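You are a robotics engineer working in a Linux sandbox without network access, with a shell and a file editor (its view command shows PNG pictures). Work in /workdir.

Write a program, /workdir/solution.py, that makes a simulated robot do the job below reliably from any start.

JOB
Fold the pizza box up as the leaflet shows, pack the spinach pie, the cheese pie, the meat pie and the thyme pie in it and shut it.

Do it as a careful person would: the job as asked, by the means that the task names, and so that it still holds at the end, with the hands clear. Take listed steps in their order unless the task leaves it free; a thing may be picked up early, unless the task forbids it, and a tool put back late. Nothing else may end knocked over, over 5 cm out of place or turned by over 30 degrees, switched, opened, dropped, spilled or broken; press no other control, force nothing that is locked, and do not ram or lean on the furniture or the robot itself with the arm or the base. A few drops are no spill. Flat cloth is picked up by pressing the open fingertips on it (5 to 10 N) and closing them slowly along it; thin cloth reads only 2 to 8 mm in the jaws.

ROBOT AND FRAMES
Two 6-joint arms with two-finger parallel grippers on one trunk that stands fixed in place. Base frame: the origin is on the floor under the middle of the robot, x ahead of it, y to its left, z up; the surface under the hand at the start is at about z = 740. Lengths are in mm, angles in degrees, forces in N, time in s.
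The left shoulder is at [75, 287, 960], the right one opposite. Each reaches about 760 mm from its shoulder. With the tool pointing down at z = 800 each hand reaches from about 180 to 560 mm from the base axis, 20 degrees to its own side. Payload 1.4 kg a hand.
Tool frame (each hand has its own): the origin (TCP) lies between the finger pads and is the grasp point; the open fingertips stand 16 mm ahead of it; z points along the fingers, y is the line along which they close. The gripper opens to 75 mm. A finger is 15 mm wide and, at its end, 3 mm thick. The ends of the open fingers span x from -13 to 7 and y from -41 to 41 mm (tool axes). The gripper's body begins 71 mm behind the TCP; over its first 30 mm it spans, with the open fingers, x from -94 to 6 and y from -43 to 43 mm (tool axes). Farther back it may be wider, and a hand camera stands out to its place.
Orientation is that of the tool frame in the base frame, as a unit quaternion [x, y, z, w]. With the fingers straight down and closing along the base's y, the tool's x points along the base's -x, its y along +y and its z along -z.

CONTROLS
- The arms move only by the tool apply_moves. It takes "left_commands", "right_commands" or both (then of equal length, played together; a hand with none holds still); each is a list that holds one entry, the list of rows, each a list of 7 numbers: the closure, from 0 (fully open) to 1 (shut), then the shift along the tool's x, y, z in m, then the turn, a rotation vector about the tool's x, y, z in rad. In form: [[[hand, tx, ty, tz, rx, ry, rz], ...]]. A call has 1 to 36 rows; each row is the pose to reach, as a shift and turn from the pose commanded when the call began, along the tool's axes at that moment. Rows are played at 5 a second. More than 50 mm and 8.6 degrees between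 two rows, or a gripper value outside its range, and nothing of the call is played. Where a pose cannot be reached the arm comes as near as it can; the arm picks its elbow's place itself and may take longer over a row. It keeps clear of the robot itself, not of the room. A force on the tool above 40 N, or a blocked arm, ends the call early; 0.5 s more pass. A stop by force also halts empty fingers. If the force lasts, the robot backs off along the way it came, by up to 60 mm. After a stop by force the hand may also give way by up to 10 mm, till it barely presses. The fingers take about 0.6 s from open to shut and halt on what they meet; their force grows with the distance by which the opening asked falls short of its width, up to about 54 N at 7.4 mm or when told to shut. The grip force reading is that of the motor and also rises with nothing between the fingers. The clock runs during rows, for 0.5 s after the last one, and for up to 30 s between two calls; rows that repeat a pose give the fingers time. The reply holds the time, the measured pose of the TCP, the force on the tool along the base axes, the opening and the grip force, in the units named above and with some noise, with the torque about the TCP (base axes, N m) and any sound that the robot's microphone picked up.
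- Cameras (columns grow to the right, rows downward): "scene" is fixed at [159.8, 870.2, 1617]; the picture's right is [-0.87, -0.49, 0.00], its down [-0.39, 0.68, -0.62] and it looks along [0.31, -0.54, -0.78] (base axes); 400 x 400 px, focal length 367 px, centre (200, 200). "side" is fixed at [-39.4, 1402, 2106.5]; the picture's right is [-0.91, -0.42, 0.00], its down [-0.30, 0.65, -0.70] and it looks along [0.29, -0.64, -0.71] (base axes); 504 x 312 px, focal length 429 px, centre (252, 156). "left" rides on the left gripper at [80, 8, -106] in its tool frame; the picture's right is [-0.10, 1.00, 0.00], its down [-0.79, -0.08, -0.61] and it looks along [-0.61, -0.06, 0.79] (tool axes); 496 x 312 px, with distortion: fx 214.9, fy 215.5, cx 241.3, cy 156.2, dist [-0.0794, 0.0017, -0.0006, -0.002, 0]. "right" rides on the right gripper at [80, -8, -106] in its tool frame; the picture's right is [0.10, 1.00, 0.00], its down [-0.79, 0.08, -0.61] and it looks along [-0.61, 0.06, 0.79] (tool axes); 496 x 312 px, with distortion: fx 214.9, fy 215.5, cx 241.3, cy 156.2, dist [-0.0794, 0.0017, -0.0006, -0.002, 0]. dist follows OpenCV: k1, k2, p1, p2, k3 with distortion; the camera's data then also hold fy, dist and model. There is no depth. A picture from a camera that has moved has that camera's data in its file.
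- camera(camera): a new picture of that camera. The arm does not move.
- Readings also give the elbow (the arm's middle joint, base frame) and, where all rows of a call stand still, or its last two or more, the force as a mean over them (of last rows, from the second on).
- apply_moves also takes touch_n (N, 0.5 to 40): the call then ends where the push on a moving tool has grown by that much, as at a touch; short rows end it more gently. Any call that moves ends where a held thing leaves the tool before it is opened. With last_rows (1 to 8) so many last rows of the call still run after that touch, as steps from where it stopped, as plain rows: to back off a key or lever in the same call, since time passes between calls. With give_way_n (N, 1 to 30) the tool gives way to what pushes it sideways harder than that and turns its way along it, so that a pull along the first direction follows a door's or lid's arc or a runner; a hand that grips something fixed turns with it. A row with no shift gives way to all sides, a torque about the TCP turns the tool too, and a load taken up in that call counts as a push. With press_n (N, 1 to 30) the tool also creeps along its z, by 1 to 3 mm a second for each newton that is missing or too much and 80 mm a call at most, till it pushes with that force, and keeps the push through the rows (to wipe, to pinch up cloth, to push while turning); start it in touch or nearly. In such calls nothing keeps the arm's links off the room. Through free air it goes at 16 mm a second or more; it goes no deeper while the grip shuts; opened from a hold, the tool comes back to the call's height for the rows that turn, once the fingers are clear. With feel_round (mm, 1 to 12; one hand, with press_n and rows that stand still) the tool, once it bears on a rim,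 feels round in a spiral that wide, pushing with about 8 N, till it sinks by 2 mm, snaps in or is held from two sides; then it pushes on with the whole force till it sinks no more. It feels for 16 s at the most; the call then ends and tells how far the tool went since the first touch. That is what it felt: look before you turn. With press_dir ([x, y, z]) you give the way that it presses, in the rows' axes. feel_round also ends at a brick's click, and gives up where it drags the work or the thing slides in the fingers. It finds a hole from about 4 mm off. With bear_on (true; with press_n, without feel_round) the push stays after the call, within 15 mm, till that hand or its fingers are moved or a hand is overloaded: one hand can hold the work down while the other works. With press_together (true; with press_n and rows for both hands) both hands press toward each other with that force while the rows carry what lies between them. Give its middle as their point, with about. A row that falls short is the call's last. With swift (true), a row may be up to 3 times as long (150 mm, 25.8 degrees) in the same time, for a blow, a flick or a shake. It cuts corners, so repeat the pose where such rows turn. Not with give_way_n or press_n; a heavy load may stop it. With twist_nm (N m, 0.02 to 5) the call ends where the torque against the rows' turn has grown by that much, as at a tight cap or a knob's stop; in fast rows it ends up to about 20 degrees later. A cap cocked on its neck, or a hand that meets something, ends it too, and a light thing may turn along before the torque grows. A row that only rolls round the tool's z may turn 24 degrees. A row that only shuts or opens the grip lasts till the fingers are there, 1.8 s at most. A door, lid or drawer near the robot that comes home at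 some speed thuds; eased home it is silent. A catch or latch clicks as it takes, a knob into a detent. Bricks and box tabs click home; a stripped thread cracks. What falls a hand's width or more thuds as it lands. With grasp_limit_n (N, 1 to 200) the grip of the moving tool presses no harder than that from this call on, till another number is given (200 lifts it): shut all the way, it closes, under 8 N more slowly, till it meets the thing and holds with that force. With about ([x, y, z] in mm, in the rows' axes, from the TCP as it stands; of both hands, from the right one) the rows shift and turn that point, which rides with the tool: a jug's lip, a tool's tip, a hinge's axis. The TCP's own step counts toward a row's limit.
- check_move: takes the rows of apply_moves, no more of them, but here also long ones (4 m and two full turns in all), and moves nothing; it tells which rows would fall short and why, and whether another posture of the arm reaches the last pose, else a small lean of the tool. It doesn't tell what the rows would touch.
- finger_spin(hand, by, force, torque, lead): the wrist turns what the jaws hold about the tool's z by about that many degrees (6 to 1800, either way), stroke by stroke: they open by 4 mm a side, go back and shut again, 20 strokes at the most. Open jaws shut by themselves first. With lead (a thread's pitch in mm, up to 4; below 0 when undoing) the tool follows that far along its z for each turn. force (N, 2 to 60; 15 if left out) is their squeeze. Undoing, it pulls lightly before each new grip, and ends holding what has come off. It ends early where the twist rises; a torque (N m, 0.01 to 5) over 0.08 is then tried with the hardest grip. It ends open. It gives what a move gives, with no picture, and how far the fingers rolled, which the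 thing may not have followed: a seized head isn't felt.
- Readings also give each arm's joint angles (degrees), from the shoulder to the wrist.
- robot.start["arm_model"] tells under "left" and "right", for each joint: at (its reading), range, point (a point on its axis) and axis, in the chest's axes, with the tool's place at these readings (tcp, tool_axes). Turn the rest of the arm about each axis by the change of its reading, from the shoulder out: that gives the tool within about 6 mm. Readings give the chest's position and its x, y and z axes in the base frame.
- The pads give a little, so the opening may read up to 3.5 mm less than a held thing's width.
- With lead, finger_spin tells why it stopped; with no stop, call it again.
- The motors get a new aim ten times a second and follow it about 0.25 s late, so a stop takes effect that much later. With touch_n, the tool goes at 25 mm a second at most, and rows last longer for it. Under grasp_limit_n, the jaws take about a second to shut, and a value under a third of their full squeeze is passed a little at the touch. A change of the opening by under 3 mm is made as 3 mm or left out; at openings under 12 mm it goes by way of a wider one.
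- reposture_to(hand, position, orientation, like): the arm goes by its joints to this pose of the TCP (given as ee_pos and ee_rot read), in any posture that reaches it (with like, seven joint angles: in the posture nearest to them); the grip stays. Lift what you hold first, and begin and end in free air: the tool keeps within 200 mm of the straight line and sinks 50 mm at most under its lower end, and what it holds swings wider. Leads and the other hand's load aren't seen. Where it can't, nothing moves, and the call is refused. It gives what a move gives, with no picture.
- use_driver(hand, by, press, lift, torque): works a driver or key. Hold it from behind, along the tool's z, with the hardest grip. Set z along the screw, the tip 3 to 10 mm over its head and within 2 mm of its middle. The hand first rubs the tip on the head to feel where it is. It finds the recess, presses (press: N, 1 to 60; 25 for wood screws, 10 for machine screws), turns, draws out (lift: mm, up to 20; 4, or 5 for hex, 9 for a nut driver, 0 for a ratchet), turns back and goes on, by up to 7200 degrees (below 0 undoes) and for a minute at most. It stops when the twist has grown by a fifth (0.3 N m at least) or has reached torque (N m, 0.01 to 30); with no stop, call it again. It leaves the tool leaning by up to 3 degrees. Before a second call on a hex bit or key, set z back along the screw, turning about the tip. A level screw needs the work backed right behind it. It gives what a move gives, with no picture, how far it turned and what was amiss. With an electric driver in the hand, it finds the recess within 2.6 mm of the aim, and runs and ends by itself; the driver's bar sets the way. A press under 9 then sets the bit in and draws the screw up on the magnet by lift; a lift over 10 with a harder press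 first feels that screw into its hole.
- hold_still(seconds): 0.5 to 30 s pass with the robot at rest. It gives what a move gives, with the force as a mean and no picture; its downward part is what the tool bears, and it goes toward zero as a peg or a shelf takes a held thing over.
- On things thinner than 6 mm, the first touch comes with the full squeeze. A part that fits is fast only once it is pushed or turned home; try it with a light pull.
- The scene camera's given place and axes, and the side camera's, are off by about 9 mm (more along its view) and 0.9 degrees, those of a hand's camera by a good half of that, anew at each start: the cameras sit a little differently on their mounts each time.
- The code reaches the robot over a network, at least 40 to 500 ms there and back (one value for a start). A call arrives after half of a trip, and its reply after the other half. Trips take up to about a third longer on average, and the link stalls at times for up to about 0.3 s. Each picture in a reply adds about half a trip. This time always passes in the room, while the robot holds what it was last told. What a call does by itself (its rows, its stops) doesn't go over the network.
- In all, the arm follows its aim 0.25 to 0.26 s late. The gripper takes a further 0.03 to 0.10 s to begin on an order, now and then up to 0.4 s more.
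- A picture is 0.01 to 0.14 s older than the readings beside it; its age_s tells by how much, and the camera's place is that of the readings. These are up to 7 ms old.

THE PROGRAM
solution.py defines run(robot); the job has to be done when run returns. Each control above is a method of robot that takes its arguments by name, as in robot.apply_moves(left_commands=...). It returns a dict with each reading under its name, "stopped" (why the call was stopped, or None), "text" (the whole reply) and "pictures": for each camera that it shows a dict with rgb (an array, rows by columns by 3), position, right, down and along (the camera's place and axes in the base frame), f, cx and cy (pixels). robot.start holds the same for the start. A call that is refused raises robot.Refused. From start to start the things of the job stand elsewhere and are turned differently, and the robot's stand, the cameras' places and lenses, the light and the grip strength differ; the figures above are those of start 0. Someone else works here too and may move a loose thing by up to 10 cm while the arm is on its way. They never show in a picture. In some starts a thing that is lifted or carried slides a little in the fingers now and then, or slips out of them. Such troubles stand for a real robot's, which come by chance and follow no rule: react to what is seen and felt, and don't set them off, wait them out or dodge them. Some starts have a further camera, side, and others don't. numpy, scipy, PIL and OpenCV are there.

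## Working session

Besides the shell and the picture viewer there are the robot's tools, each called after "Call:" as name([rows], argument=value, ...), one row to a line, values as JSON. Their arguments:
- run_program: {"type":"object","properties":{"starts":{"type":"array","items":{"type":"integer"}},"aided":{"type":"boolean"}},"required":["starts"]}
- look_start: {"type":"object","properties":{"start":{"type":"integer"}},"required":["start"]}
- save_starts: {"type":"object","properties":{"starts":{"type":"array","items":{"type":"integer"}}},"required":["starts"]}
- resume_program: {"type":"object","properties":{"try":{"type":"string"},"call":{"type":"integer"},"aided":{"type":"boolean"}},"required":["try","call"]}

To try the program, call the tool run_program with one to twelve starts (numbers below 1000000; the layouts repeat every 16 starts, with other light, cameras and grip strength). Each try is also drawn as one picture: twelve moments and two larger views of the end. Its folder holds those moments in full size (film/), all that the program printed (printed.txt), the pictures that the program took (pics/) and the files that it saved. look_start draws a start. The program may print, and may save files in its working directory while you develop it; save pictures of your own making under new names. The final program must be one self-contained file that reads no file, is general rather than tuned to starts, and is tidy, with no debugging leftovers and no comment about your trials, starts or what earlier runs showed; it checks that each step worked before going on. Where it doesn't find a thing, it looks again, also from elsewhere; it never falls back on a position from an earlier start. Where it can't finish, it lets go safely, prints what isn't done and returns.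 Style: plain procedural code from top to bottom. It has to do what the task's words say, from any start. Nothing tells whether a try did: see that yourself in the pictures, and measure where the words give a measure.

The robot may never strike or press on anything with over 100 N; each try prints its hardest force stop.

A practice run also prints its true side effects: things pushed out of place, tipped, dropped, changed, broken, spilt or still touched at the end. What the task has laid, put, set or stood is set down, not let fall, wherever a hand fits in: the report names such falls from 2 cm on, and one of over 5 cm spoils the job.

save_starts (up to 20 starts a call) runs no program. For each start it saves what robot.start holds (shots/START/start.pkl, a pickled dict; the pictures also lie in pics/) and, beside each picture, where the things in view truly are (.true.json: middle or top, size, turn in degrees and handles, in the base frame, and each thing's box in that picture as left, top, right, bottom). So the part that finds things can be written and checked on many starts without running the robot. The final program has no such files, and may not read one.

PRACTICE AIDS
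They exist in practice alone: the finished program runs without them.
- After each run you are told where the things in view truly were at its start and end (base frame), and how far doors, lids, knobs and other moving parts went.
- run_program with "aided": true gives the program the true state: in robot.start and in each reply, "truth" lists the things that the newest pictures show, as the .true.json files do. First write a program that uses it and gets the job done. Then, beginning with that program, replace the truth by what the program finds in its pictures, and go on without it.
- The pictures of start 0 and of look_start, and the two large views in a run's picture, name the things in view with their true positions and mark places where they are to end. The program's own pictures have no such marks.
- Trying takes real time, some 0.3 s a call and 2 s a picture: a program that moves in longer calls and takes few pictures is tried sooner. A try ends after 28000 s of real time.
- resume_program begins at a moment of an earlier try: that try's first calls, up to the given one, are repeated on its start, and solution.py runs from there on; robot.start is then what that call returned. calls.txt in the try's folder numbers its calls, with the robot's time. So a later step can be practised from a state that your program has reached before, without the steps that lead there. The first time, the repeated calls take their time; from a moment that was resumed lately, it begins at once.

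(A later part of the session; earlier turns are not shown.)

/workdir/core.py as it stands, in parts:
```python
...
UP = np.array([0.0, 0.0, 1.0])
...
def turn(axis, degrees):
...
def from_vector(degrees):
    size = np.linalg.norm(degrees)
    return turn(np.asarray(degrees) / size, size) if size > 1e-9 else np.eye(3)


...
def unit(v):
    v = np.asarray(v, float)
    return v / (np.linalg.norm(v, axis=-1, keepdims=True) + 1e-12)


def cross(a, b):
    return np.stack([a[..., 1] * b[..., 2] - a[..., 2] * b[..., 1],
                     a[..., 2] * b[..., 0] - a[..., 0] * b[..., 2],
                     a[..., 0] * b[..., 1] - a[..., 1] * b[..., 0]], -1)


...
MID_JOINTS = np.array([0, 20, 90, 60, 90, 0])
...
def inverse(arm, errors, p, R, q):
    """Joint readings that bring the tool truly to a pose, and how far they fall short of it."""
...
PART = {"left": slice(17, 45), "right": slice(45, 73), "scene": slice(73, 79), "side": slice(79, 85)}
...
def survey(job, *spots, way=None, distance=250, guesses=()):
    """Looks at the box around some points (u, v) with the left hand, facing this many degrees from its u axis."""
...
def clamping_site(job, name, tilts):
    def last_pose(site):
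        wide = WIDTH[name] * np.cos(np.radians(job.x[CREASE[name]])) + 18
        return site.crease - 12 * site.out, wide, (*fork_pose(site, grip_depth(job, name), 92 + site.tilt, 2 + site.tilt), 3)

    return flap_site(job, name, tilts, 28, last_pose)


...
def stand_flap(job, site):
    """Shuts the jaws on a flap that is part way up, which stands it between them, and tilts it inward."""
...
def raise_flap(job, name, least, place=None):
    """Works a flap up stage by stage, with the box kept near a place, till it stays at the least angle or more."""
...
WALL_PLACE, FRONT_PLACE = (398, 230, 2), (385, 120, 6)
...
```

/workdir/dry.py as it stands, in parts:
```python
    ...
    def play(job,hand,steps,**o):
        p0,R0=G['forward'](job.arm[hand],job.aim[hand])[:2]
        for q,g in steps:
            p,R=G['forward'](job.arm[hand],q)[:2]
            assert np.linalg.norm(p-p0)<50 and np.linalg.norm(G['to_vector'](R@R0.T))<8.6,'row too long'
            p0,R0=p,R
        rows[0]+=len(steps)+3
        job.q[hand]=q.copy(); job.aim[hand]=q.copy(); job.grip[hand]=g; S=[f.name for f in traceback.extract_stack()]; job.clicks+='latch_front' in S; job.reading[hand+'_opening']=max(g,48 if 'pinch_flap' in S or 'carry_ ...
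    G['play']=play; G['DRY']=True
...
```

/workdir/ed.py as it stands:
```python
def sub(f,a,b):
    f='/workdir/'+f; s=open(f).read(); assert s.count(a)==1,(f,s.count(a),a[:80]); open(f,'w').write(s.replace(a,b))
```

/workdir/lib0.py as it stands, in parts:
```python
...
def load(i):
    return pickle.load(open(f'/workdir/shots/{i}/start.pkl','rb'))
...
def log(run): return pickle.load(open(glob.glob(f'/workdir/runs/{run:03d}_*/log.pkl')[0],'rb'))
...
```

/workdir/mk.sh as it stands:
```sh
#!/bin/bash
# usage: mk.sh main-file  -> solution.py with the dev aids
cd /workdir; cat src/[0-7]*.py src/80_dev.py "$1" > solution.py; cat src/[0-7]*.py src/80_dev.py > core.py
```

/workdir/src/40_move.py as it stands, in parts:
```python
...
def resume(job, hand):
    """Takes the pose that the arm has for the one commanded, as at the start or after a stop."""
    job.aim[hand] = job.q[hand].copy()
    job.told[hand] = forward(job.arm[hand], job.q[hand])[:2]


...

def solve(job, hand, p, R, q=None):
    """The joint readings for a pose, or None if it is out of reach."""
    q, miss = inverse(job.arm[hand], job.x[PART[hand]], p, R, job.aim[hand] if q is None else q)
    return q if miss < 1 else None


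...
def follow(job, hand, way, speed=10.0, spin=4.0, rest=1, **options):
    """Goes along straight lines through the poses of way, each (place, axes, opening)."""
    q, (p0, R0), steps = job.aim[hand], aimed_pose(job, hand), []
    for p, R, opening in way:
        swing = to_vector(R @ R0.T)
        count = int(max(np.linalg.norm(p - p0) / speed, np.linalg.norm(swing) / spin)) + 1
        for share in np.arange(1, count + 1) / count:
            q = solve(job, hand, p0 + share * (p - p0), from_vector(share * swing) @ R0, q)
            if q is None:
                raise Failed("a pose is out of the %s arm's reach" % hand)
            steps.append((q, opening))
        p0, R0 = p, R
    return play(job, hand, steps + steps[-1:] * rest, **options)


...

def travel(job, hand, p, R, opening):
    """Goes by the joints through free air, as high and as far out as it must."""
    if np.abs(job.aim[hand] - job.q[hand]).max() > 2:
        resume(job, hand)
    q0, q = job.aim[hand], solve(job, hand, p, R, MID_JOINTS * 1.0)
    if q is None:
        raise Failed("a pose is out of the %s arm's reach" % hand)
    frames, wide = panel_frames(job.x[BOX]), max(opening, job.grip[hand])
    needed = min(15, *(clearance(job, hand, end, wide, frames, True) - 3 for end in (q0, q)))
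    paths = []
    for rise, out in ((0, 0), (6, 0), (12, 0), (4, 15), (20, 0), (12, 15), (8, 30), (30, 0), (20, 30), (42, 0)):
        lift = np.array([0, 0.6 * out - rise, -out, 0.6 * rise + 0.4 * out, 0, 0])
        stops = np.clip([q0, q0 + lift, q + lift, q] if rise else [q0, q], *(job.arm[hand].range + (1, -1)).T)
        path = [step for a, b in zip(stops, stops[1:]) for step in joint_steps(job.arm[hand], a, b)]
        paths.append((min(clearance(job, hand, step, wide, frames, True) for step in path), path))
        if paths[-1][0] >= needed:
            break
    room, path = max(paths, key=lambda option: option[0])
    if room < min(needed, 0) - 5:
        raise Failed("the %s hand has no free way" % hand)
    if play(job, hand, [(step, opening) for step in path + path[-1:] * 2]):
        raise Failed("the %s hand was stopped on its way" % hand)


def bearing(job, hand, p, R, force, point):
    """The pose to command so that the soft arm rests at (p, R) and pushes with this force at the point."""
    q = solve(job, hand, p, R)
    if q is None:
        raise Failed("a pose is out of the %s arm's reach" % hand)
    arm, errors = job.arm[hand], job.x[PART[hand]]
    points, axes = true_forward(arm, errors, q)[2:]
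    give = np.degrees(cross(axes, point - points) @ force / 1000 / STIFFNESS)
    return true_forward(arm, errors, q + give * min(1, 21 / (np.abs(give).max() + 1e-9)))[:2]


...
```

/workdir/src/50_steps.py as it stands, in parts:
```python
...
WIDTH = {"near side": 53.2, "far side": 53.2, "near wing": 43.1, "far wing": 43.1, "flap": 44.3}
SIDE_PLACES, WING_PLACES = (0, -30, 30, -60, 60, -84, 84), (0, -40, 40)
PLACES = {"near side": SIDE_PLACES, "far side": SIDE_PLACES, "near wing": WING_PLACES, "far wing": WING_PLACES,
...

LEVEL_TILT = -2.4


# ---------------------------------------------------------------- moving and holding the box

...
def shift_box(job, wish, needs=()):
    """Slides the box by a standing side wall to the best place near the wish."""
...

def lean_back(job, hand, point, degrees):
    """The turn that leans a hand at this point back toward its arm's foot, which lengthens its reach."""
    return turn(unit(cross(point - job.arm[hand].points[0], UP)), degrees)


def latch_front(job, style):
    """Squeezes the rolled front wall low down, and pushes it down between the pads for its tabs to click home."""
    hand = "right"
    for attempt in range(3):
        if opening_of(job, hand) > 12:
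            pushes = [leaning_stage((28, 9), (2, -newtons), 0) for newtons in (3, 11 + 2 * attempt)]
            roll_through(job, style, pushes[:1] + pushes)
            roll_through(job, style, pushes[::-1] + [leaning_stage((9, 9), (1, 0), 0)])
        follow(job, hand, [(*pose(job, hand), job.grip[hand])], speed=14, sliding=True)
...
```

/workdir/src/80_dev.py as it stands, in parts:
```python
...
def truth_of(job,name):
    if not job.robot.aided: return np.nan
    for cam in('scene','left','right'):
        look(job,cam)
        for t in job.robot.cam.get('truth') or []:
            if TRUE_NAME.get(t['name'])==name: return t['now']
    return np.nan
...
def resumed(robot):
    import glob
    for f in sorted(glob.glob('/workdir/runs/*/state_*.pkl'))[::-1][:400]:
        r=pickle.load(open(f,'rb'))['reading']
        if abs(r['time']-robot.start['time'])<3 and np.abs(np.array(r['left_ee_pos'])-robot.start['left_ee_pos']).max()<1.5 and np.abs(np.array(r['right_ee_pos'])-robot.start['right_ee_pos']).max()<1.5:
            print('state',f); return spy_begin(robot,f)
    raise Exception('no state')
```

```bash
cd /workdir; for s in 17 18 21 23 24 26 27 28 31; do echo "=== $s"; grep -A40 "fold the ears in est" runs/055_start$s/log.txt | grep -E "T:|roll|click|FAILED" | cut -c1-170 | head -9; done
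```

```text
=== 17
      T: fbe=84 nbe=85 fs=87 ns=69 ffe=85 nfe=85 | [394, 241, 742] 2 tilt 0
roll (0, -1, 0) 0.038173495325771155 -0.17322122867960202 12.240832235972334
#597 plan [-75.6  76.5] 56 tip [  0.4 -75.8  82.8] lag [ 3 -3 14] F [-1 -4  4] op 55.7 T: front=90 top=29 inner=13 fs=86
#605 plan [-73.6  10.5] 30 tip [  2.2 -71.4  29.2] lag [ 2 -4 27] F [1 0 6] op 28.3 T: front=90 top=98 inner=45 fs=91
#609 plan [-73.6  10.5] 30 tip [  2.2 -72.1   3.2] lag [ 9  6 29] F [ 0 -1  9] op 28.6 T: front=90 top=97 inner=60 fs=91
#613 plan [-92.6  10.5] 10 tip [  2.3 -87.7   5.4] lag [ 1 -1 -6] F [3 1 0] op 11.4 T: front=90 top=70 inner=107 fs=90
#619 squeezed tip [  2.5 -90.2   4.9] lag [ 0 -1  0] F [1 0 1] op 8.3 T: front=90 top=70 inner=110
#625 pushed tip [ -2.4 -93.1  -0.4] lag [59 37 84] F [ 3 -1 27] op 8.8 T: front=90 top=73 inner=108
#631 squeezed tip [  1.6 -90.6   4.6] lag [4 2 5] F [1 0 2] op 8.5 T: front=90 top=73 inner=107
=== 18
      T: fbe=84 nbe=84 fs=86 ns=67 ffe=85 nfe=85 | [395, 233, 742] 0 tilt 0
roll (0, -1, 0) -0.05377689480206757 -0.19596329485934028 12.232397603880933
#554 plan [-75.6  76.5] 56 tip [  2.2 -82.2  81.5] lag [  5 -10  13] F [ 0 -4  4] op 56.4 T: front=90 top=24 inner=12 fs=85
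#562 plan [-73.6  10.5] 30 tip [  2.1 -71.6  30. ] lag [ 2 -5 27] F [-3 -4  8] op 29.0 T: front=90 top=98 inner=39 fs=90
#566 plan [-73.6  10.5] 30 tip [  0.4 -73.3   0.4] lag [ 8  5 26] F [-1 -2  7] op 29.0 T: front=90 top=98 inner=60 fs=90
#570 plan [-92.6  10.5] 10 tip [  1.  -88.3   3.3] lag [ 0 -2 -8] F [ 3  1 -2] op 11.9 T: front=90 top=70 inner=107 fs=89
#576 squeezed tip [  0.6 -91.4   2.7] lag [ 0 -1  0] F [-1 -1  0] op 8.6 T: front=90 top=74 inner=107
#582 pushed tip [ -4.7 -93.8  -3.2] lag [58 38 82] F [ 3 -1 26] op 8.6 T: front=90 top=77 inner=103
#588 squeezed tip [ -0.2 -91.6   1.6] lag [4 2 5] F [-1 -1  1] op 8.6 T: front=90 top=78 inner=102
=== 21
      T: fbe=84 nbe=84 fs=88 ns=82 fw=0 ffe=84 nfe=84 nw=0 | [386, 231, 742] 2 tilt 0
roll (0, -1, 0) 0.09505332077055986 -0.10293956921399655 13.344409533564601
#551 plan [-75.6  76.5] 56 tip [  1.5 -76.8  81.6] lag [ 4 -4 13] F [-1 -4  3] op 55.6 T: front=90 top=34 inner=13 fs=87
#557 plan [-73.6  10.5] 30 tip [  3.9 -71.7  26.7] lag [ 4 -5 24] F [ 0 -2  7] op 29.2 T: front=90 top=98 inner=47 fs=90
#561 plan [-73.6  10.5] 30 tip [  2.6 -73.6   2.4] lag [10  5 29] F [ 0 -1  9] op 29.0 T: front=90 top=98 inner=60 fs=90
#567 plan [-92.6  10.5] 10 tip [  0.9 -90.6   4.5] lag [ 0 -3 -7] F [-4 -2  0] op 10.8 T: front=90 top=70 inner=109 fs=90
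#573 squeezed tip [  1.9 -92.7   4.7] lag [ 1 -1  0] F [0 0 0] op 8.4 T: front=90 top=70 inner=110
#579 pushed tip [ -4.7 -96.4  -0.1] lag [56 36 85] F [ 4  0 26] op 8.4 T: front=90 top=74 inner=106
#585 squeezed tip [  0.1 -93.2   3.7] lag [5 3 4] F [ 0 -1  0] op 8.4 T: front=90 top=75 inner=106
=== 23
      T: fbe=85 nbe=84 fs=83 ns=82 ffe=85 nfe=85 | [404, 237, 742] 2 tilt 0
roll (0, -1, 0) -0.18969204034407777 -0.1908184824724632 12.232213811156612
#477 plan [-75.6  76.5] 56 tip [  1.9 -79.6  83.1] lag [ 4 -7 14] F [-1 -4  4] op 55.5 T: front=91 top=28 inner=13 fs=83
#485 plan [-73.6  10.5] 30 tip [  3.8 -72.5  30.2] lag [ 3 -5 27] F [-2 -3  8] op 28.1 T: front=90 top=98 inner=42 fs=90
#489 plan [-73.6  10.5] 30 tip [  3.2 -76.1   2.9] lag [ 9  2 27] F [ 0 -2  8] op 29.6 T: front=89 top=88 inner=74 fs=89
#495 plan [-92.6  10.5] 10 tip [  2.9 -89.4   8.8] lag [ 2 -2 -3] F [ 1  0 -1] op 10.7 T: front=90 top=70 inner=109 fs=88
#501 squeezed tip [  2.9 -92.1   8.4] lag [ 0 -2  0] F [ 0 -1  0] op 8.5 T: front=90 top=70 inner=110
#507 pushed tip [ -3.1 -92.7   1.2] lag [55 40 77] F [ 2  0 25] op 8.5 T: front=90 top=71 inner=110
#513 squeezed tip [  1.5 -91.9   7.7] lag [4 1 7] F [-1 -2  1] op 8.5 T: front=90 top=71 inner=109
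=== 24
      T: fbe=85 nbe=85 fs=84 ns=81 fw=0 ffe=84 nfe=85 | [412, 230, 742] 3 tilt 0
roll (0, -1, 0) -0.10897668020301889 -0.18628950808401912 12.24036215914532
#525 plan [-75.6  76.5] 56 tip [  2.3 -76.8  82.6] lag [ 5 -4 13] F [ 0 -3  3] op 55.9 T: front=91 top=30 inner=13 fs=83
#533 plan [-73.6  10.5] 30 tip [  3.2 -71.8  25.2] lag [ 3 -5 22] F [-2 -3  6] op 29.6 T: front=90 top=69 inner=77 fs=87
#537 plan [-73.6  10.5] 30 tip [  2.  -73.6   1. ] lag [ 8  5 25] F [ 0 -2  8] op 29.3 T: front=88 top=71 inner=86 fs=88
#543 plan [-92.6  10.5] 10 tip [  1.  -90.4   4. ] lag [ 0 -3 -8] F [-3 -3 -1] op 10.8 T: front=90 top=68 inner=112 fs=88
#549 squeezed tip [  1.7 -91.4   4.6] lag [1 0 1] F [-1 -1  0] op 8.5 T: front=90 top=67 inner=113
#555 pushed tip [ -3.  -93.6  -1.1] lag [56 39 78] F [ 4  1 26] op 8.5 T: front=90 top=68 inner=113
#561 squeezed tip [  0.9 -91.6   4.2] lag [4 2 5] F [-1 -1  1] op 8.5 T: front=90 top=67 inner=113
=== 26
      T: fbe=85 nbe=85 fs=87 ns=81 fw=1 ffe=85 nfe=85 nw=0 | [385, 228, 742] 1 tilt 0
roll (0, -1, 0) -0.029858128645836143 -0.07889490802806037 12.23222117121179
#481 plan [-75.6  76.5] 56 tip [  0.6 -77.5  81.3] lag [ 3 -5 12] F [-1 -4  3] op 55.5 T: front=90 top=32 inner=13 fs=86
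#489 plan [-73.6  10.5] 30 tip [  1.9 -72.8  25.4] lag [ 2 -5 22] F [-1 -4  7] op 28.2 T: front=90 top=98 inner=47 fs=91
#493 plan [-73.6  10.5] 30 tip [  1.1 -74.    7. ] lag [ 8  5 30] F [-1 -2  9] op 28.2 T: front=90 top=98 inner=59 fs=91
#497 plan [-92.6  10.5] 10 tip [  2.2 -89.   10. ] lag [ 1 -2 -2] F [3 1 0] op 10.8 T: front=90 top=70 inner=108 fs=89
#505 squeezed tip [  1.7 -91.9   9.6] lag [ 0 -2  0] F [ 0  0 -1] op 8.4 T: front=90 top=72 inner=108
#511 pushed tip [ -3.4 -94.8   3.5] lag [55 37 76] F [ 3  0 25] op 8.7 T: front=90 top=80 inner=100
#517 squeezed tip [  0.5 -91.9   8.1] lag [4 3 5] F [-1 -1  1] op 8.4 T: front=90 top=80 inner=100
=== 27
      T: fbe=85 nbe=85 fs=83 ns=82 ffe=84 fw=0 nfe=85 | [411, 235, 742] 2 tilt 0
roll (0, -1, 0) -0.1989221663279676 -0.1477054683249234 12.234323945524011
#608 plan [-75.6  76.5] 56 tip [ -0.4 -76.   81.8] lag [ 2 -3 13] F [-1 -4  4] op 55.4 T: front=91 top=32 inner=13 fs=82
#614 plan [-73.6  10.5] 30 tip [  1.5 -70.4  31.5] lag [ 1 -4 28] F [-1 -3  8] op 29.7 T: front=90 top=98 inner=37 fs=90
#620 plan [-73.6  10.5] 30 tip [  1.7 -71.7   1.8] lag [ 8  6 25] F [ 0 -1  8] op 29.4 T: front=90 top=98 inner=59 fs=90
#626 plan [-92.6  10.5] 10 tip [  1.8 -89.2   5.7] lag [ 1 -2 -6] F [ 3  1 -1] op 10.6 T: front=90 top=70 inner=109 fs=88
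#632 squeezed tip [  1.9 -91.3   5.1] lag [ 0 -1 -1] F [1 1 0] op 8.6 T: front=90 top=70 inner=110
#638 pushed tip [ -4.4 -91.6  -3. ] lag [55 40 75] F [ 4  1 24] op 8.9 T: front=90 top=78 inner=102
#644 squeezed tip [  0.7 -90.7   3.5] lag [5 1 7] F [2 0 1] op 8.6 T: front=90 top=80 inner=101
=== 28
      T: fbe=84 nbe=85 fs=86 ns=82 ffe=84 nfe=85 nw=1 | [384, 224, 742] 1 tilt 0
roll (0, -1, 0) 0.012682007661091161 -0.15648293924447132 12.236752891436254
#589 plan [-75.6  76.5] 56 tip [ -0.1 -75.3  85.7] lag [ 2 -3 16] F [-1 -3  3] op 55.6 T: front=90 top=30 inner=13 fs=85
#593 plan [-73.6  10.5] 30 tip [  1.3 -71.7  31.9] lag [ 1 -5 29] F [-2 -4  8] op 29.0 T: front=90 top=98 inner=39 fs=90
#597 plan [-73.6  10.5] 30 tip [  1.  -72.7   6.1] lag [ 7  6 30] F [-1 -1  6] op 29.0 T: front=90 top=98 inner=59 fs=90
#603 plan [-92.6  10.5] 10 tip [  0.5 -91.1   6.7] lag [-1 -4 -5] F [-2 -2 -1] op 10.8 T: front=90 top=70 inner=109 fs=88
#609 squeezed tip [  1.2 -93.3   6.6] lag [ 1 -1  0] F [0 0 0] op 8.4 T: front=90 top=70 inner=110
#615 pushed tip [ -5.1 -94.4  -0.1] lag [54 39 76] F [ 3  0 24] op 8.8 T: front=90 top=78 inner=103
#621 squeezed tip [ -0.3 -92.8   5. ] lag [5 2 5] F [3 1 1] op 8.4 T: front=90 top=80 inner=101
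=== 31
      T: fbe=84 nbe=84 fs=83 ns=80 ffe=84 nfe=85 | [404, 235, 742] 1 tilt 0
roll (0, -1, 0) 0.06535044545118372 -0.04674539260995508 12.238844453551565
#569 plan [-75.6  76.5] 56 tip [  1.3 -75.9  83.4] lag [ 4 -3 14] F [-1 -3  4] op 55.6 T: front=91 top=30 inner=13 fs=83
#573 plan [-73.6  10.5] 30 tip [  2.4 -70.9  29.7] lag [ 2 -4 27] F [-2 -4  8] op 29.9 T: front=90 top=98 inner=40 fs=90
#579 plan [-73.6  10.5] 30 tip [  1.7 -72.7   2. ] lag [ 8  5 27] F [ 2  1 10] op 29.6 T: front=90 top=98 inner=59 fs=90
#585 plan [-92.6  10.5] 10 tip [  1.3 -91.    5.2] lag [ 0 -4 -6] F [-1 -1 -2] op 10.4 T: front=90 top=70 inner=109 fs=88
#591 squeezed tip [  1.8 -93.    4.6] lag [ 1 -1 -1] F [0 0 0] op 8.3 T: front=90 top=70 inner=110
#597 pushed tip [ -4.5 -94.6  -0.7] lag [56 39 81] F [ 4  0 27] op 8.8 T: front=90 top=71 inner=109
#603 squeezed tip [  0.1 -92.9   3.7] lag [4 2 4] F [0 0 1] op 8.3 T: front=90 top=71 inner=109
```

```bash
cd /workdir; cat lib0.py | head -50; cat > t_roll.py <<'E'
import sys,re,pickle,glob,numpy as np
for d in sorted(glob.glob('runs/05[35]_start*')):
    L=pickle.load(open(d+'/log.pkl','rb'))
    out=[]; T={}
    seen=False
    for e in L:
        t={x['name'].replace('pizza box ',''):x.get('now') for x in e['truth'] or []}
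        if e['cam']=='scene': T={}
        T.update(t)
        if e['cam']=='right' and (T.get('front wall') or 0)>80 and len(out)<2:
            out.append(' '.join('%s=%.1f'%(k[0]+''.join(w[0] for w in k.split()[1:]),T[k]) for k in('wall top','inner wall','left side','right side','left front ear','right front ear') if k in T))
    print(d[5:],' | '.join(out))
E
python3 t_roll.py
```

```text
import numpy as np, pickle, json, glob
from scipy.spatial.transform import Rotation as Rot
def load(i):
    return pickle.load(open(f'/workdir/shots/{i}/start.pkl','rb'))
def truth(i):
    th={}
    for f in glob.glob(f'/workdir/shots/{i}/pics/*.true.json'):
        for t in json.load(open(f))['things']: th[t['name']]=t
    return th
def ray(p,u,v):
    return p['along']+p['right']*(u-p['cx'])/p['f']+p['down']*(v-p['cy'])/p['f']
def hit(p,u,v,z):
    d=ray(p,u,v); return p['position']+d*(z-p['position'][2])/d[2]
import cv2
def proj(p,X):
    X=np.asarray(X,float); d=X-p['position']; z=d@p['along']; x=d@p['right']/z; y=d@p['down']/z
    if 'dist' in p:
        k1,k2,p1,p2,k3=p['dist']; r2=np.minimum(x*x+y*y,4); f=1+k1*r2+k2*r2*r2+k3*r2**3
        x,y=x*f+2*p1*x*y+p2*(r2+2*x*x), y*f+p1*(r2+2*y*y)+2*p2*x*y
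    return np.stack([p['cx']+p['f']*x,p['cy']+p.get('fy',p['f'])*y],-1),z
def rect(p,c,yaw,u0,u1,v0,v1,s,z=743):
    U,V=np.meshgrid(np.arange(u0,u1,1/s),np.arange(v0,v1,1/s),indexing='ij')
    a=np.radians(yaw); X=np.stack([c[0]+U*np.cos(a)-V*np.sin(a),c[1]+U*np.sin(a)+V*np.cos(a),0*U+z],-1)
    uv,zz=proj(p,X); uv[zz<10]=-10
    return cv2.remap(p['rgb'],uv[...,0].astype(np.float32),uv[...,1].astype(np.float32),cv2.INTER_CUBIC)
def save(n,im): cv2.imwrite('/workdir/v/'+n+'.png',np.ascontiguousarray(im[...,::-1]))
def mosaic(ims,nc):
    ims=list(ims)
    while len(ims)%nc: ims.append(np.zeros_like(ims[0]))
    return np.vstack([np.hstack(ims[i:i+nc]) for i in range(0,len(ims),nc)])
def log(run): return pickle.load(open(glob.glob(f'/workdir/runs/{run:03d}_*/log.pkl')[0],'rb'))
def logs(run,start):
    L=pickle.load(open(f'/workdir/runs/{run:03d}_start{start}/log.pkl','rb'))
    for l in L:
        if l['pic']['rgb'].ndim<3: l['pic']['rgb']=cv2.imdecode(l['pic']['rgb'],1)
    return L
def boxpose(i):
    th=truth(i); from boxm import PANELS
    loc={'pizza box':(0,0),'pizza box inner wall':(0,-187.6),'pizza box wall top':(0,-158.2),'pizza box front wall':(0,-128.3),'pizza box left side':(-123.1,0),'pizza box right side':(123.1,0),'pizza box back wall':(0,128.1),'pizza box left front ear':(-123,-127.6),'pizza box right front ear':(123,-127.6),'pizza box left back ear':(-123,127.5),'pizza box right back ear':(123,127.5)}
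    A=np.array([loc[n] for n in loc if n in th]);B=np.array([th[n]['centre'][:2] for n in loc if n in th])
    a=(A-A.mean(0))@[1,1j];b=(B-B.mean(0))@[1,1j];z=(b*a.conj()).sum();z/=abs(z)
    c=B.mean(0)@[1,1j]-z*(A.mean(0)@[1,1j])
    return dict(x=c.real,y=c.imag,yaw=np.degrees(np.angle(z)))
053_start0 wt=28.8 iw=12.8 ls=91.2 rs=86.3 lfe=90.1 rfe=90.6 | wt=98.4 iw=41.3 ls=91.2 rs=90.4 lfe=90.0 rfe=90.2
053_start13 wt=29.2 iw=12.6 ls=90.8 rs=86.4 lfe=90.1 rfe=90.6 | wt=98.6 iw=34.9 ls=90.8 rs=90.5 lfe=90.0 rfe=90.0
053_start14 wt=25.8 iw=12.8 ls=90.8 rs=85.3 lfe=90.1 rfe=91.1 | wt=98.5 iw=36.8 ls=90.8 rs=90.6 lfe=90.0 rfe=90.4
053_start3 wt=33.5 iw=12.9 ls=92.0 rs=84.0 lfe=90.1 rfe=92.4 | wt=79.1 iw=68.5 ls=91.1 rs=88.3 lfe=89.8 rfe=92.3
053_start6 wt=33.2 iw=12.7 ls=91.1 rs=86.9 lfe=90.1 rfe=90.1 | wt=98.4 iw=37.3 ls=91.1 rs=90.1 lfe=90.0 rfe=90.0
053_start9 wt=32.0 iw=13.1 ls=91.3 rs=83.4 lfe=91.5 rfe=92.6 | wt=98.2 iw=45.9 ls=91.3 rs=90.2 lfe=90.0 rfe=90.0
055_start17 wt=28.7 iw=12.7 ls=90.8 rs=86.1 lfe=90.1 rfe=90.9 | wt=98.3 iw=45.1 ls=90.8 rs=90.6 lfe=90.0 rfe=90.0
055_start18 wt=23.5 iw=12.5 ls=90.9 rs=84.9 lfe=90.1 rfe=91.2 | wt=98.5 iw=39.0 ls=90.9 rs=90.4 lfe=90.0 rfe=90.0
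055_start20 wt=32.4 iw=13.0 ls=91.9 rs=85.3 lfe=90.1 rfe=91.5 | wt=68.7 iw=73.4 ls=91.6 rs=87.3 lfe=89.6 rfe=92.3
055_start21 wt=34.2 iw=13.0 ls=91.5 rs=86.7 lfe=90.0 rfe=90.5 | wt=98.2 iw=47.4 ls=91.4 rs=90.2 lfe=90.0 rfe=90.0
055_start23 wt=28.2 iw=12.8 ls=91.6 rs=83.0 lfe=92.1 rfe=92.5 | wt=98.4 iw=41.9 ls=91.4 rs=90.5 lfe=90.0 rfe=90.0
055_start24 wt=30.5 iw=12.8 ls=91.8 rs=83.4 lfe=91.5 rfe=92.5 | wt=69.0 iw=77.0 ls=91.6 rs=87.4 lfe=89.6 rfe=92.0
055_start26 wt=31.7 iw=12.8 ls=91.6 rs=86.5 lfe=90.1 rfe=90.6 | wt=98.1 iw=47.4 ls=91.4 rs=90.6 lfe=90.0 rfe=90.0
055_start27 wt=32.2 iw=12.9 ls=91.1 rs=82.4 lfe=92.0 rfe=93.2 | wt=98.5 iw=37.0 ls=91.1 rs=90.4 lfe=90.0 rfe=90.0
055_start28 wt=29.6 iw=13.0 ls=91.3 rs=85.2 lfe=90.1 rfe=91.4 | wt=98.2 iw=38.9 ls=91.3 rs=90.3 lfe=90.0 rfe=90.0
055_start31 wt=30.3 iw=13.2 ls=91.4 rs=82.7 lfe=91.1 rfe=92.8 | wt=98.4 iw=39.9 ls=91.4 rs=90.5 lfe=90.3 rfe=90.9
```

```bash
cd /workdir
cat > ea.py <<'E'
import sys
HOLD=[0]
_D=DEBUG
def DEBUG(job,site,tag):
    _D(job,site,tag)
    if tag=='stand' and HOLD[0]:
        job.robot.hold_still(seconds=HOLD[0]); print(' held',HOLD[0],truth_of(job,site.name),end='')
def run(robot):
    job=resumed(robot)
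    raise_flap(job,'far side',50)
    print('rest',truth_of(job,'far side'))
    job.robot.hold_still(seconds=20); print('rest later',truth_of(job,'far side'))
    for h in (0,12,30):
        HOLD[0]=h
        site=clamping_site(job,'far side',(62,))
        stand_flap(job,site)
        print(' rest',truth_of(job,'far side'))
        survey(job,(146,0),(-14,0))
        print(' rest',truth_of(job,'far side'),job.x[:3])
    job.robot.hold_still(seconds=30); print('rest later',truth_of(job,'far side'))
E
./mk.sh ea.py; ls runs/055_start20/*.pkl; grep -h "fs stand" runs/055_start*/log.txt | cut -c1-150
```

```text
runs/055_start20/log.pkl
runs/055_start20/moves.pkl
runs/055_start20/state_25.pkl
runs/055_start20/state_257.pkl
runs/055_start20/state_395.pkl
runs/055_start20/state_452.pkl
runs/055_start20/state_512.pkl
runs/055_start20/state_544.pkl
runs/055_start20/state_58.pkl
runs/055_start20/state_604.pkl
runs/055_start20/state_638.pkl
runs/055_start20/state_698.pkl
  #383 fs stand 30,1 tilt 62/62 op 2.2 true 150 -> est 86 true 87 at [399.9 233.1   1.3] sh 0.97
  #344 fs stand 30,1 tilt 62/62 op 2.3 true 148 -> est 87 true 86 at [394.8 231.4   0.6] sh 0.97
  #109 fs stand -84,1 tilt 62/62 op 2.3 true 149 -> est 87 true 86 at [377.2 132.6  20. ] sh 0.88
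  #139 fs stand 0,1 tilt 48/48 op 2.0 true 137  #144 fs parted 0,1 tilt 47/48 op 13.6 true 137  #147 fs pressed 0,1 tilt 48/48 op 14.0 true 140 -> est
  #343 fs stand 30,1 tilt 62/62 op 2.2 true 149 -> est 89 true 88 at [384.3 230.1   2.1] sh 0.99
  #99 fs stand 0,1 tilt 48/48 op 2.2 true 137  #104 fs parted 0,1 tilt 47/48 op 13.7 true 138   #107 row 27 (left hand): the arm was blocked (hand on 
  #222 fs stand 84,1 tilt 62/62 op 4.7 true 144 -> est 85 true 84 at [331.9 237.8  21.9] sh 0.90
  #275 fs stand 84,-1 tilt 63/62 op 2.4 true 150 -> est 89 true 87 at [396.5 226.8   1.6] sh 0.92
  #331 fs stand 84,1 tilt 63/62 op 4.3 true 142 -> est 85 true 83 at [408.2 232.7  -0.3] sh 0.93
  #246 fs stand 84,-1 tilt 63/62 op 2.1 true 147   fit ('scene',) 0.90/0 0.93/48 0.90/-249
  #357 fs stand 84,1 tilt 64/62 op 5.7 true 144 -> est 84 true 83 at [404.9 230.8   0.9] sh 0.93
```

Call:
resume_program(try="055_start20", call=58, aided=true)

```text
start 20: the program crashed; ended at 152 s after 69 calls; force stops 0; side effects: none; picture: runs/056_start20/film.png
truly, at the start (base frame, mm): pizza box middle [386.0, 135.0, 741.0], turned 20.0 degrees; spinach pie middle [414.0, -330.0, 754.0], turned 28.0 degrees; pizza box inside top [385.0, 137.0, 743.0], turned 20.0 degrees; cheese pie middle [451.0, -221.0, 753.0], turned -160.0 degrees; meat pie middle [487.0, -303.0, 753.0], turned 19.0 degrees; thyme pie middle [380.0, -252.0, 753.0], turned 32.0 degrees; pizza box left side middle [271.0, 92.0, 741.0], turned to 0.0 degrees (shut 90.0, open 0.0); pizza box left front ear middle [315.0, -27.0, 741.0], turned to -0.0 degrees (shut 90.0, open 0.0); pizza box front wall middle [431.0, 15.0, 741.0], turned to -0.0 degrees (shut 90.0, open 0.0); pizza box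 wall top middle [441.0, -13.0, 741.0], turned to -0.0 degrees (shut 90.0, open 0.0); pizza box left back ear middle [226.0, 212.0, 741.0], turned to 0.0 degrees (shut 90.0, open 0.0); small baking tin middle [434.0, -278.0, 746.0], turned 24.0 degrees; pizza box inner wall middle [451.0, -41.0, 741.0], turned to 0.0 degrees (shut 90.0, open 0.0); pizza box back wall middle [341.0, 255.0, 741.0], turned to -0.0 degrees (shut 90.0, open 0.0); pizza box right side middle [501.0, 178.0, 741.0], turned to 0.0 degrees (shut 90.0, open 0.0); pizza box right front ear middle [546.0, 58.0, 741.0], turned to -0.0 degrees (shut 90.0, open 0.0)
truly, at the end (base frame, mm): pizza box middle [385.0, 137.0, 742.0], turned 20.0 degrees; spinach pie middle [414.0, -330.0, 754.0], turned 28.0 degrees; pizza box inside top [385.0, 138.0, 743.0], turned 20.0 degrees; cheese pie middle [451.0, -221.0, 753.0], turned -160.0 degrees; meat pie middle [487.0, -303.0, 753.0], turned 19.0 degrees; thyme pie middle [380.0, -252.0, 753.0], turned 32.0 degrees; pizza box right side middle [478.0, 170.0, 768.0], turned to 85.2 degrees (shut 90.0, open 0.0); pizza box left side middle [269.0, 95.0, 742.0], turned to 0.8 degrees (shut 90.0, open 0.0); pizza box front wall middle [428.0, 16.0, 742.0], turned to -0.1 degrees (shut 90.0, open 0.0); pizza box back wall middle [342.0, 258.0, 742.0], turned to -0.0 degrees (shut 90.0, open 0.0); pizza box right front ear middle [526.0, 52.0, 768.0], turned to -10.1 degrees (shut 90.0, open 0.0); pizza box wall top middle [438.0, -12.0, 742.0], turned to -0.0 degrees (shut 90.0, open 0.0); pizza box right back ear middle [440.0, 291.0, 768.0], turned to -10.2 degrees (shut 90.0, open 0.0); pizza box left front ear middle [312.0, -25.0, 742.0], turned to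 0.1 degrees (shut 90.0, open 0.0); pizza box inner wall middle [448.0, -40.0, 742.0], turned to -0.0 degrees (shut 90.0, open 0.0); pizza box left back ear middle [227.0, 216.0, 742.0], turned to 1.1 degrees (shut 90.0, open 0.0)
truly, parts that move: pizza box left side turns from 90 (shut) to 0 (open) degrees: 0 at the start, 0 to 0.8 on the way, 0.8 at the end; pizza box left front ear turns from 90 (shut) to 0 (open) degrees: -0 at the start, -0 to 0.1 on the way, 0.1 at the end; pizza box front wall turns from 90 (shut) to 0 (open) degrees: -0 at the start, -0.1 to 0.1 on the way, -0.1 at the end; pizza box wall top turns from 90 (shut) to 0 (open) degrees: -0 at the start, -0 to -0 on the way, -0 at the end; pizza box left back ear turns from 90 (shut) to 0 (open) degrees: 0 at the start, 0 to 1.1 on the way, 1.1 at the end; pizza box inner wall turns from 90 (shut) to 0 (open) degrees: 0 at the start, 0 to 0 on the way, -0 at the end; pizza box back wall turns from 90 (shut) to 0 (open) degrees: -0 at the start, -0 to 1 on the way, -0 at the end; pizza box right side turns from 90 (shut) to 0 (open) degrees: 0 at the start, 0 to 147.9 on the way, 85.2 at the end
state /workdir/runs/055_start20/state_58.pkl
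  #77 fs pinch 0,1 tilt 45/45 op 48.6 true 48 -> est 22 true 23 at [381.6 132.6  20.3] sh 0.96
  #109 fs stand -84,1 tilt 63/62 op 2.9 true 148 -> est 86 true 85 at [381.1 133.8  19.6] sh 0.91
rest 85.2
rest later 85.2
Traceback (most recent call last):
  File "solution.py", line 2208, in run
    stand_flap(job,site)
    ~~~~~~~~~~^^^^^^^^^^
  File "solution.py", line 1185, in stand_flap
    straddle(job, site, 7, min(75, WIDTH[site.name] * np.cos(np.radians(job.x[CREASE[site.name]])) + 18))
    ~~~~~~~~^^^^^^^^^^^^^^^^^^^^^^^^^^^^^^^^^^^^^^^^^^^^^^^^^^^^^^^^^^^^^^^^^^^^^^^^^^^^^^^^^^^^^^^^^^^^^
  File "solution.py", line 1102, in straddle
    travel(job, hand, p + (WIDTH[name] * np.sin(angle) + 45) * UP, R, wide)
    ~~~~~~^^^^^^^^^^^^^^^^^^^^^^^^^^^^^^^^^^^^^^^^^^^^^^^^^^^^^^^^^^^^^^^^^
  File "solution.py", line 816, in travel
    raise Failed("a pose is out of the %s arm's reach" % hand)
<run_path>.Failed: a pose is out of the left arm's reach
```

```bash
cd /workdir; cat > /tmp/e.py <<'E'
from ed import sub
sub('src/50_steps.py','''def lean_back(job, hand, point, degrees):
    """The turn that leans a hand at this point back toward its arm's foot, which lengthens its reach."""
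    return turn(unit(cross(point - job.arm[hand].points[0], UP)), degrees)


''','')
sub('src/40_move.py','''def travel(job, hand, p, R, opening):
    """Goes by the joints through free air, as high and as far out as it must."""
    if np.abs(job.aim[hand] - job.q[hand]).max() > 2:
        resume(job, hand)
    q0, q = job.aim[hand], solve(job, hand, p, R, MID_JOINTS * 1.0)
    if q is None:
''','''def lean_back(job, hand, point, degrees):
    """The turn that leans a hand at this point back toward its arm's foot, which lengthens its reach."""
    return turn(unit(cross(point - job.arm[hand].points[0], UP)), degrees)


def travel(job, hand, p, R, opening):
    """Goes by the joints through free air, as high and as far out as it must."""
    if np.abs(job.aim[hand] - job.q[hand]).max() > 2:
        resume(job, hand)
    goals = (solve(job, hand, p, lean_back(job, hand, p, lean) @ R, MID_JOINTS * 1.0) for lean in (0, 6, 12, 18))
    q0, q = job.aim[hand], next((goal for goal in goals if goal is not None), None)
    if q is None:
''')
sub('src/40_move.py','''def solve(job, hand, p, R, q=None):
    """The joint readings for a pose, or None if it is out of reach."""
    q, miss = inverse(job.arm[hand], job.x[PART[hand]], p, R, job.aim[hand] if q is None else q)
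    return q if miss < 1 else None''','''def solve(job, hand, p, R, q=None, within=1.0):
    """The joint readings for a pose, or None if it is out of reach."""
    q, miss = inverse(job.arm[hand], job.x[PART[hand]], p, R, job.aim[hand] if q is None else q)
    return q if miss < within else None''')
sub('src/40_move.py','from_vector(share * swing) @ R0, q)','from_vector(share * swing) @ R0, q, 4)')
sub('src/40_move.py','''    q = solve(job, hand, p, R)
    if q is None:''','''    q = solve(job, hand, p, R, within=4)
    if q is None:''')
sub('src/50_steps.py','''

LEVEL_TILT = -2.4
''','')
sub('src/50_steps.py','''SIDE_PLACES, WING_PLACES =''','''LEVEL_TILT = -2.4
SIDE_PLACES, WING_PLACES =''')
sub('dry.py','[0,0,19]','[0,0,22]')
sub('ea.py',"    job.robot.hold_still(seconds=20); print('rest later',truth_of(job,'far side'))\n","    shift_box(job,WALL_PLACE)\n")
E
python3 /tmp/e.py; sed -n '/^def raise_flap/,/^def room_at/p' src/50_steps.py | tail -8; ./mk.sh ea.py
```

```text
        survey(job, *spots, guesses=[[(CREASE[name], 8, angle)] for angle in angles])
        AFTER(job, name)
    raise Failed("the %s does not stay up" % name)


# ---------------------------------------------------------------- moving and holding the box

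def room_at(job, place):
```

Call:
resume_program(try="055_start20", call=58, aided=true)

```text
start 20: the program ran to its end; ended at 352 s after 207 calls; force stops 0; side effects: none; picture: runs/057_start20/film.png
truly, at the start (base frame, mm): pizza box middle [386.0, 135.0, 741.0], turned 20.0 degrees; spinach pie middle [414.0, -330.0, 754.0], turned 28.0 degrees; pizza box inside top [385.0, 137.0, 743.0], turned 20.0 degrees; cheese pie middle [451.0, -221.0, 753.0], turned -160.0 degrees; meat pie middle [487.0, -303.0, 753.0], turned 19.0 degrees; thyme pie middle [380.0, -252.0, 753.0], turned 32.0 degrees; pizza box left side middle [271.0, 92.0, 741.0], turned to 0.0 degrees (shut 90.0, open 0.0); pizza box left front ear middle [315.0, -27.0, 741.0], turned to -0.0 degrees (shut 90.0, open 0.0); pizza box front wall middle [431.0, 15.0, 741.0], turned to -0.0 degrees (shut 90.0, open 0.0); pizza box wall top middle [441.0, -13.0, 741.0], turned to -0.0 degrees (shut 90.0, open 0.0); pizza box left back ear middle [226.0, 212.0, 741.0], turned to 0.0 degrees (shut 90.0, open 0.0); small baking tin middle [434.0, -278.0, 746.0], turned 24.0 degrees; pizza box inner wall middle [451.0, -41.0, 741.0], turned to 0.0 degrees (shut 90.0, open 0.0); pizza box back wall middle [341.0, 255.0, 741.0], turned to -0.0 degrees (shut 90.0, open 0.0); pizza box right side middle [501.0, 178.0, 741.0], turned to 0.0 degrees (shut 90.0, open 0.0); pizza box right front ear middle [546.0, 58.0, 741.0], turned to -0.0 degrees (shut 90.0, open 0.0)
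truly, at the end (base frame, mm): pizza box middle [401.0, 223.0, 742.0], turned 2.0 degrees; spinach pie middle [414.0, -330.0, 754.0], turned 28.0 degrees; pizza box inside top [401.0, 225.0, 743.0], turned 2.0 degrees; cheese pie middle [451.0, -221.0, 753.0], turned -160.0 degrees; meat pie middle [487.0, -303.0, 753.0], turned 19.0 degrees; thyme pie middle [380.0, -252.0, 753.0], turned 32.0 degrees; pizza box right side middle [497.0, 227.0, 768.0], turned to 90.3 degrees (shut 90.0, open 0.0); pizza box left side middle [278.0, 218.0, 742.0], turned to 0.9 degrees (shut 90.0, open 0.0); pizza box back wall middle [396.0, 351.0, 742.0], turned to -0.2 degrees (shut 90.0, open 0.0); pizza box front wall middle [406.0, 95.0, 742.0], turned to 0.1 degrees (shut 90.0, open 0.0); pizza box right back ear middle [503.0, 353.0, 768.0], turned to -21.2 degrees (shut 90.0, open 0.0); pizza box right front ear middle [513.0, 102.0, 768.0], turned to -20.8 degrees (shut 90.0, open 0.0); pizza box left back ear middle [273.0, 346.0, 742.0], turned to 0.3 degrees (shut 90.0, open 0.0); pizza box wall top middle [407.0, 65.0, 742.0], turned to 0.0 degrees (shut 90.0, open 0.0); pizza box left front ear middle [283.0, 91.0, 742.0], turned to 0.1 degrees (shut 90.0, open 0.0); pizza box inner wall middle [408.0, 36.0, 742.0], turned to -0.0 degrees (shut 90.0, open 0.0)
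truly, parts that move: pizza box left side turns from 90 (shut) to 0 (open) degrees: 0 at the start, 0 to 1.2 on the way, 0.9 at the end; pizza box left front ear turns from 90 (shut) to 0 (open) degrees: -0 at the start, -0 to 0.1 on the way, 0.1 at the end; pizza box front wall turns from 90 (shut) to 0 (open) degrees: -0 at the start, -0.1 to 0.1 on the way, 0.1 at the end; pizza box wall top turns from 90 (shut) to 0 (open) degrees: -0 at the start, -0 to 0.1 on the way, 0 at the end; pizza box left back ear turns from 90 (shut) to 0 (open) degrees: 0 at the start, 0 to 0.4 on the way, 0.3 at the end; pizza box inner wall turns from 90 (shut) to 0 (open) degrees: 0 at the start, 0 to 0 on the way, -0 at the end; pizza box back wall turns from 90 (shut) to 0 (open) degrees: -0 at the start, -0.6 to 0.5 on the way, -0.2 at the end; pizza box right side turns from 90 (shut) to 0 (open) degrees: 0 at the start, 0 to 150.9 on the way, 90.3 at the end
state /workdir/runs/055_start20/state_58.pkl
  #79 fs pinch 0,1 tilt 45/45 op 48.1 true 48 -> est 22 true 23 at [382.8 132.3  20.4] sh 0.96
  #113 fs stand -84,1 tilt 62/62 op 2.3 true 149 -> est 87 true 86 at [379.  132.4  19.8] sh 0.89
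rest 86.1
shift ('far side', 40, 1) [398. 230.   2.] [397.7 231.3   2.1]
  #171 fs stand 84,-1 tilt 63/62 op 2.1 true 150 rest 89.0
 rest 89.0 [398.7 223.6   2.3]
  #206 fs stand 60,-1 tilt 63/62 op 2.1 true 150 held 12 150.8 rest 90.2
 rest 90.2 [399.5 220.8   2.3]
  #245 fs stand 60,-1 tilt 62/62 op 2.1 true 151 held 30 150.9 rest 90.3
 rest 90.3 [400.6 218.4   2.6]
rest later 90.3
```

```bash
cd /workdir
sed -n '/raise the back wall est/,$p' runs/055_start18/log.txt | cut -c1-220 | head -48; echo; head -8 runs/055_start18/log.txt | cut -c1-200; echo ======; sed -n '/kept 489/,$p' runs/055_start26/log.txt | cut -c1-150 | head -24
```

```text
#947 raise the back wall est [384.3 120.1   6.4] fs=91 ns=92 ffe=86 nfe=85 fbe=85 nbe=85 front=91 top=84 inner=95 back=27 lid=-3 fw=94 nw=88 flap=88 sh 0.97
      T: flap=87 nw=89 lid=-1 fw=92 back=26 nbe=84 fbe=84 ns=89 fs=89 | [384, 124, 741] 6 tilt 0
== kept 949 6 t=1006
spinach take 90 28 [1. 2. 0.] 0.61 put 51 28 [30. 34.]
   touch 3.0
   gripped 50.2 3.6
   held 50.2 4.2 -> 50.2
   packed [32.8 31.6] [([406.0, 162.0, 753.0], 0)]
cheese take 45 16 [-1.  1.  0.] 0.81 put 51 16 [-42.  34.]
   touch -4.7
   gripped 46.5 2.1
   #1044 row 15 (right hand): the held thing left the tool
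   held 46.5 4.9 -> 42.6
cheese take 30 16 [0. 0. 0.] 0.89 put 51 16 [-42.  34.]
   touch 5.5
   gripped 54.1 2.3
   held 54.1 0.1 -> 43.6
   see cheese [338.7 149.1] 0.76 0.11 0.28 0.16 [308.7 142.1   0. ]
cheese take 30 16 [-1.  4.  0.] 0.89 put 51 16 [-42.  34.]
   touch 0.0
   gripped 51.8 2.6
   held 51.8 0.0 -> 41.2
   see cheese [338.7 149.1] 0.74 0.10 0.31 0.15 [306.7 147.1   0. ]
cheese take 30 16 [0. 3. 0.] 0.89 put 51 16 [-42.  34.]
   touch -0.4
   gripped 51.2 2.5
   held 51.2 0.1 -> 40.9
   see cheese [338.7 149.2] 0.76 0.11 0.23 0.15 [306.7 149.2   0. ]
cheese take 30 16 [0. 3. 0.] 0.89 put 51 16 [-42.  34.]
   touch -0.7
   gripped 48.8 3.9
   held 48.8 0.1 -> 40.9
   see cheese [338.7 149.2] 0.76 0.13 0.23 0.16 [307.7 138.2   0. ]
cheese take 30 16 [-1.  3.  0.] 0.89 put 51 16 [-42.  34.]
   touch -0.8
   gripped 50.2 2.6
   held 50.2 0.1 -> 42.6
FAILED pack the pies the cheese pie does not get into the box ['pack_pies', 'pack_pie']
== kept 1248 failed
#1258 backed off est [383.9 121.    6.3] fs=91 ns=92 ffe=86 nfe=85 fbe=85 nbe=85 front=91 top=84 inner=95 back=27 lid=-3 fw=94 nw=89 flap=88 sh 0.97
      T: flap=87 lid=-1 nw=89 fw=92 back=26 nbe=84 fbe=84 ns=89 fs=89 | [383, 124, 741] 6 tilt 0
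cheese take 30 16 [-1.  2.  0.] 0.89 put 51 16 [-42.  34.]
   touch -1.2
   gripped 49.8 2.3
   held 49.8 0.0 -> 42.2
   see cheese [338.4 150.2] 0.76 0.11 0.26 0.15 [307.4 257.2   0. ]
cheese take 30 16 [-2.  3.  0.] 0.88 put 51 16 [-42.  34.]
   touch -1.2

== kept 23 0 t=22
   touch -1.7
   touch 0.0
   touch -19.3
table edge 266.9639774543792
   touch 0.0
tray [ 486. -192.   93.] felt -303.332066734789 goal [ 486. -212.   93.]
== kept 136 1 t=124
======
== kept 489 down
#493 plan [-73.6  10.5] 30 tip [  1.1 -74.    7. ] lag [ 8  5 30] F [-1 -2  9] op 28.2 T: front=90 top=98 inner=59 fs=91
#497 plan [-92.6  10.5] 10 tip [  2.2 -89.   10. ] lag [ 1 -2 -2] F [3 1 0] op 10.8 T: front=90 top=70 inner=108 fs=89
   #499 row 2 (right hand): the held thing left the tool
#505 squeezed tip [  1.7 -91.9   9.6] lag [ 0 -2  0] F [ 0  0 -1] op 8.4 T: front=90 top=72 inner=108
#511 pushed tip [ -3.4 -94.8   3.5] lag [55 37 76] F [ 3  0 25] op 8.7 T: front=90 top=80 inner=100
#517 squeezed tip [  0.5 -91.9   8.1] lag [4 3 5] F [-1 -1  1] op 8.4 T: front=90 top=80 inner=100
#523 pushed tip [ -3.8 -95.1   2.7] lag [55 36 77] F [ 4  0 27] op 8.7 T: front=90 top=80 inner=100
#529 squeezed tip [  0.  -92.4   7.5] lag [4 3 5] F [-1  0  3] op 8.4 T: front=90 top=81 inner=100
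#535 pushed tip [ -5.9 -96.5  -1.4] lag [54 35 73] F [ 4  0 28] op 8.7 T: front=90 top=81 inner=99
#562 ridge tip [-19.5 -93.4  50.3] lag [48 38 77] F [-1  1 24] op 36.0 T: front=90 top=86 inner=93
#583 ridge tip [-19.  -96.3  51.7] lag [49 38 77] F [ 1  1 25] op 35.7 T: front=90 top=91 inner=88
#604 ridge tip [-20.1 -90.8  50.3] lag [48 38 77] F [-2  2 24] op 36.0 T: front=90 top=92 inner=87
FAILED roll the front wall over the front wall's tabs do not click home ['fold_front']
== kept 608 failed
#614 backed off est [386.3 122.7   6.4] fs=92 ns=90 ffe=86 nfe=85 fbe=84 nbe=86 front=90 top=84 inner=95 sh 0.94
      T: fw=0 nbe=85 fbe=84 ns=91 fs=89 | [377, 121, 742] 6 tilt 0
#633 ridge tip [-18.2 -94.5  49.9] lag [49 37 76] F [-1  2 25] op 36.0 T: front=90 top=92 inner=87
#654 ridge tip [-19.1 -96.2  51.6] lag [49 38 77] F [ 1  1 25] op 36.0 T: front=90 top=93 inner=86
#675 ridge tip [-18.2 -90.8  49.9] lag [49 38 77] F [-3  2 25] op 36.0 T: front=90 top=93 inner=86
FAILED roll the front wall over the front wall's tabs do not click home ['fold_front']
== kept 679 failed
#685 backed off est [385.9 121.5   6.4] fs=92 ns=90 ffe=86 nfe=85 fbe=84 nbe=86 front=90 top=84 inner=95 sh 0.95
      T: fw=0 nbe=85 fbe=84 ns=91 fs=89 | [377, 121, 742] 6 tilt 0
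```

```bash
cd /workdir; grep -h -B0 "heard" runs/055_start*/log.txt | cut -c1-150 | sort | awk '{$1="";print}' | sort | uniq -c; for s in 17 21 23 27 28 31; do echo "== $s"; grep -E "heard|ridge|pushed" runs/055_start$s/log.txt | sed 's/tip.*T://' | tr '\n' ';' | cut -c1-420; echo; done
```

```text
      6 
      7  heard: click, click
== 17
#625 pushed  front=90 top=73 inner=108;#637 pushed  front=90 top=74 inner=106;#649 pushed  front=90 top=74 inner=106;   #672  heard: click, click;#676 ridge  front=90 top=86 inner=93;

== 21
#579 pushed  front=90 top=74 inner=106;#591 pushed  front=90 top=77 inner=103;#603 pushed  front=90 top=78 inner=103;   #628  heard: click, click;#630 ridge  front=90 top=82 inner=98;

== 23
#507 pushed  front=90 top=71 inner=110;#519 pushed  front=90 top=71 inner=109;#531 pushed  front=90 top=73 inner=107;   #556  heard: click, click;#558 ridge  front=90 top=86 inner=93;

== 27
#638 pushed  front=90 top=78 inner=102;   #648  heard: click, click;#650 pushed  front=90 top=80 inner=100;#677 ridge  front=90 top=90 inner=89;

== 28
#615 pushed  front=90 top=78 inner=103;   #625  heard: click, click;#627 pushed  front=90 top=80 inner=100;#654 ridge  front=90 top=86 inner=93;

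== 31
#597 pushed  front=90 top=71 inner=109;#609 pushed  front=90 top=75 inner=105;#621 pushed  front=90 top=77 inner=103;   #646  heard: click, click;#648 ridge  front=90 top=89 inner=90;
```

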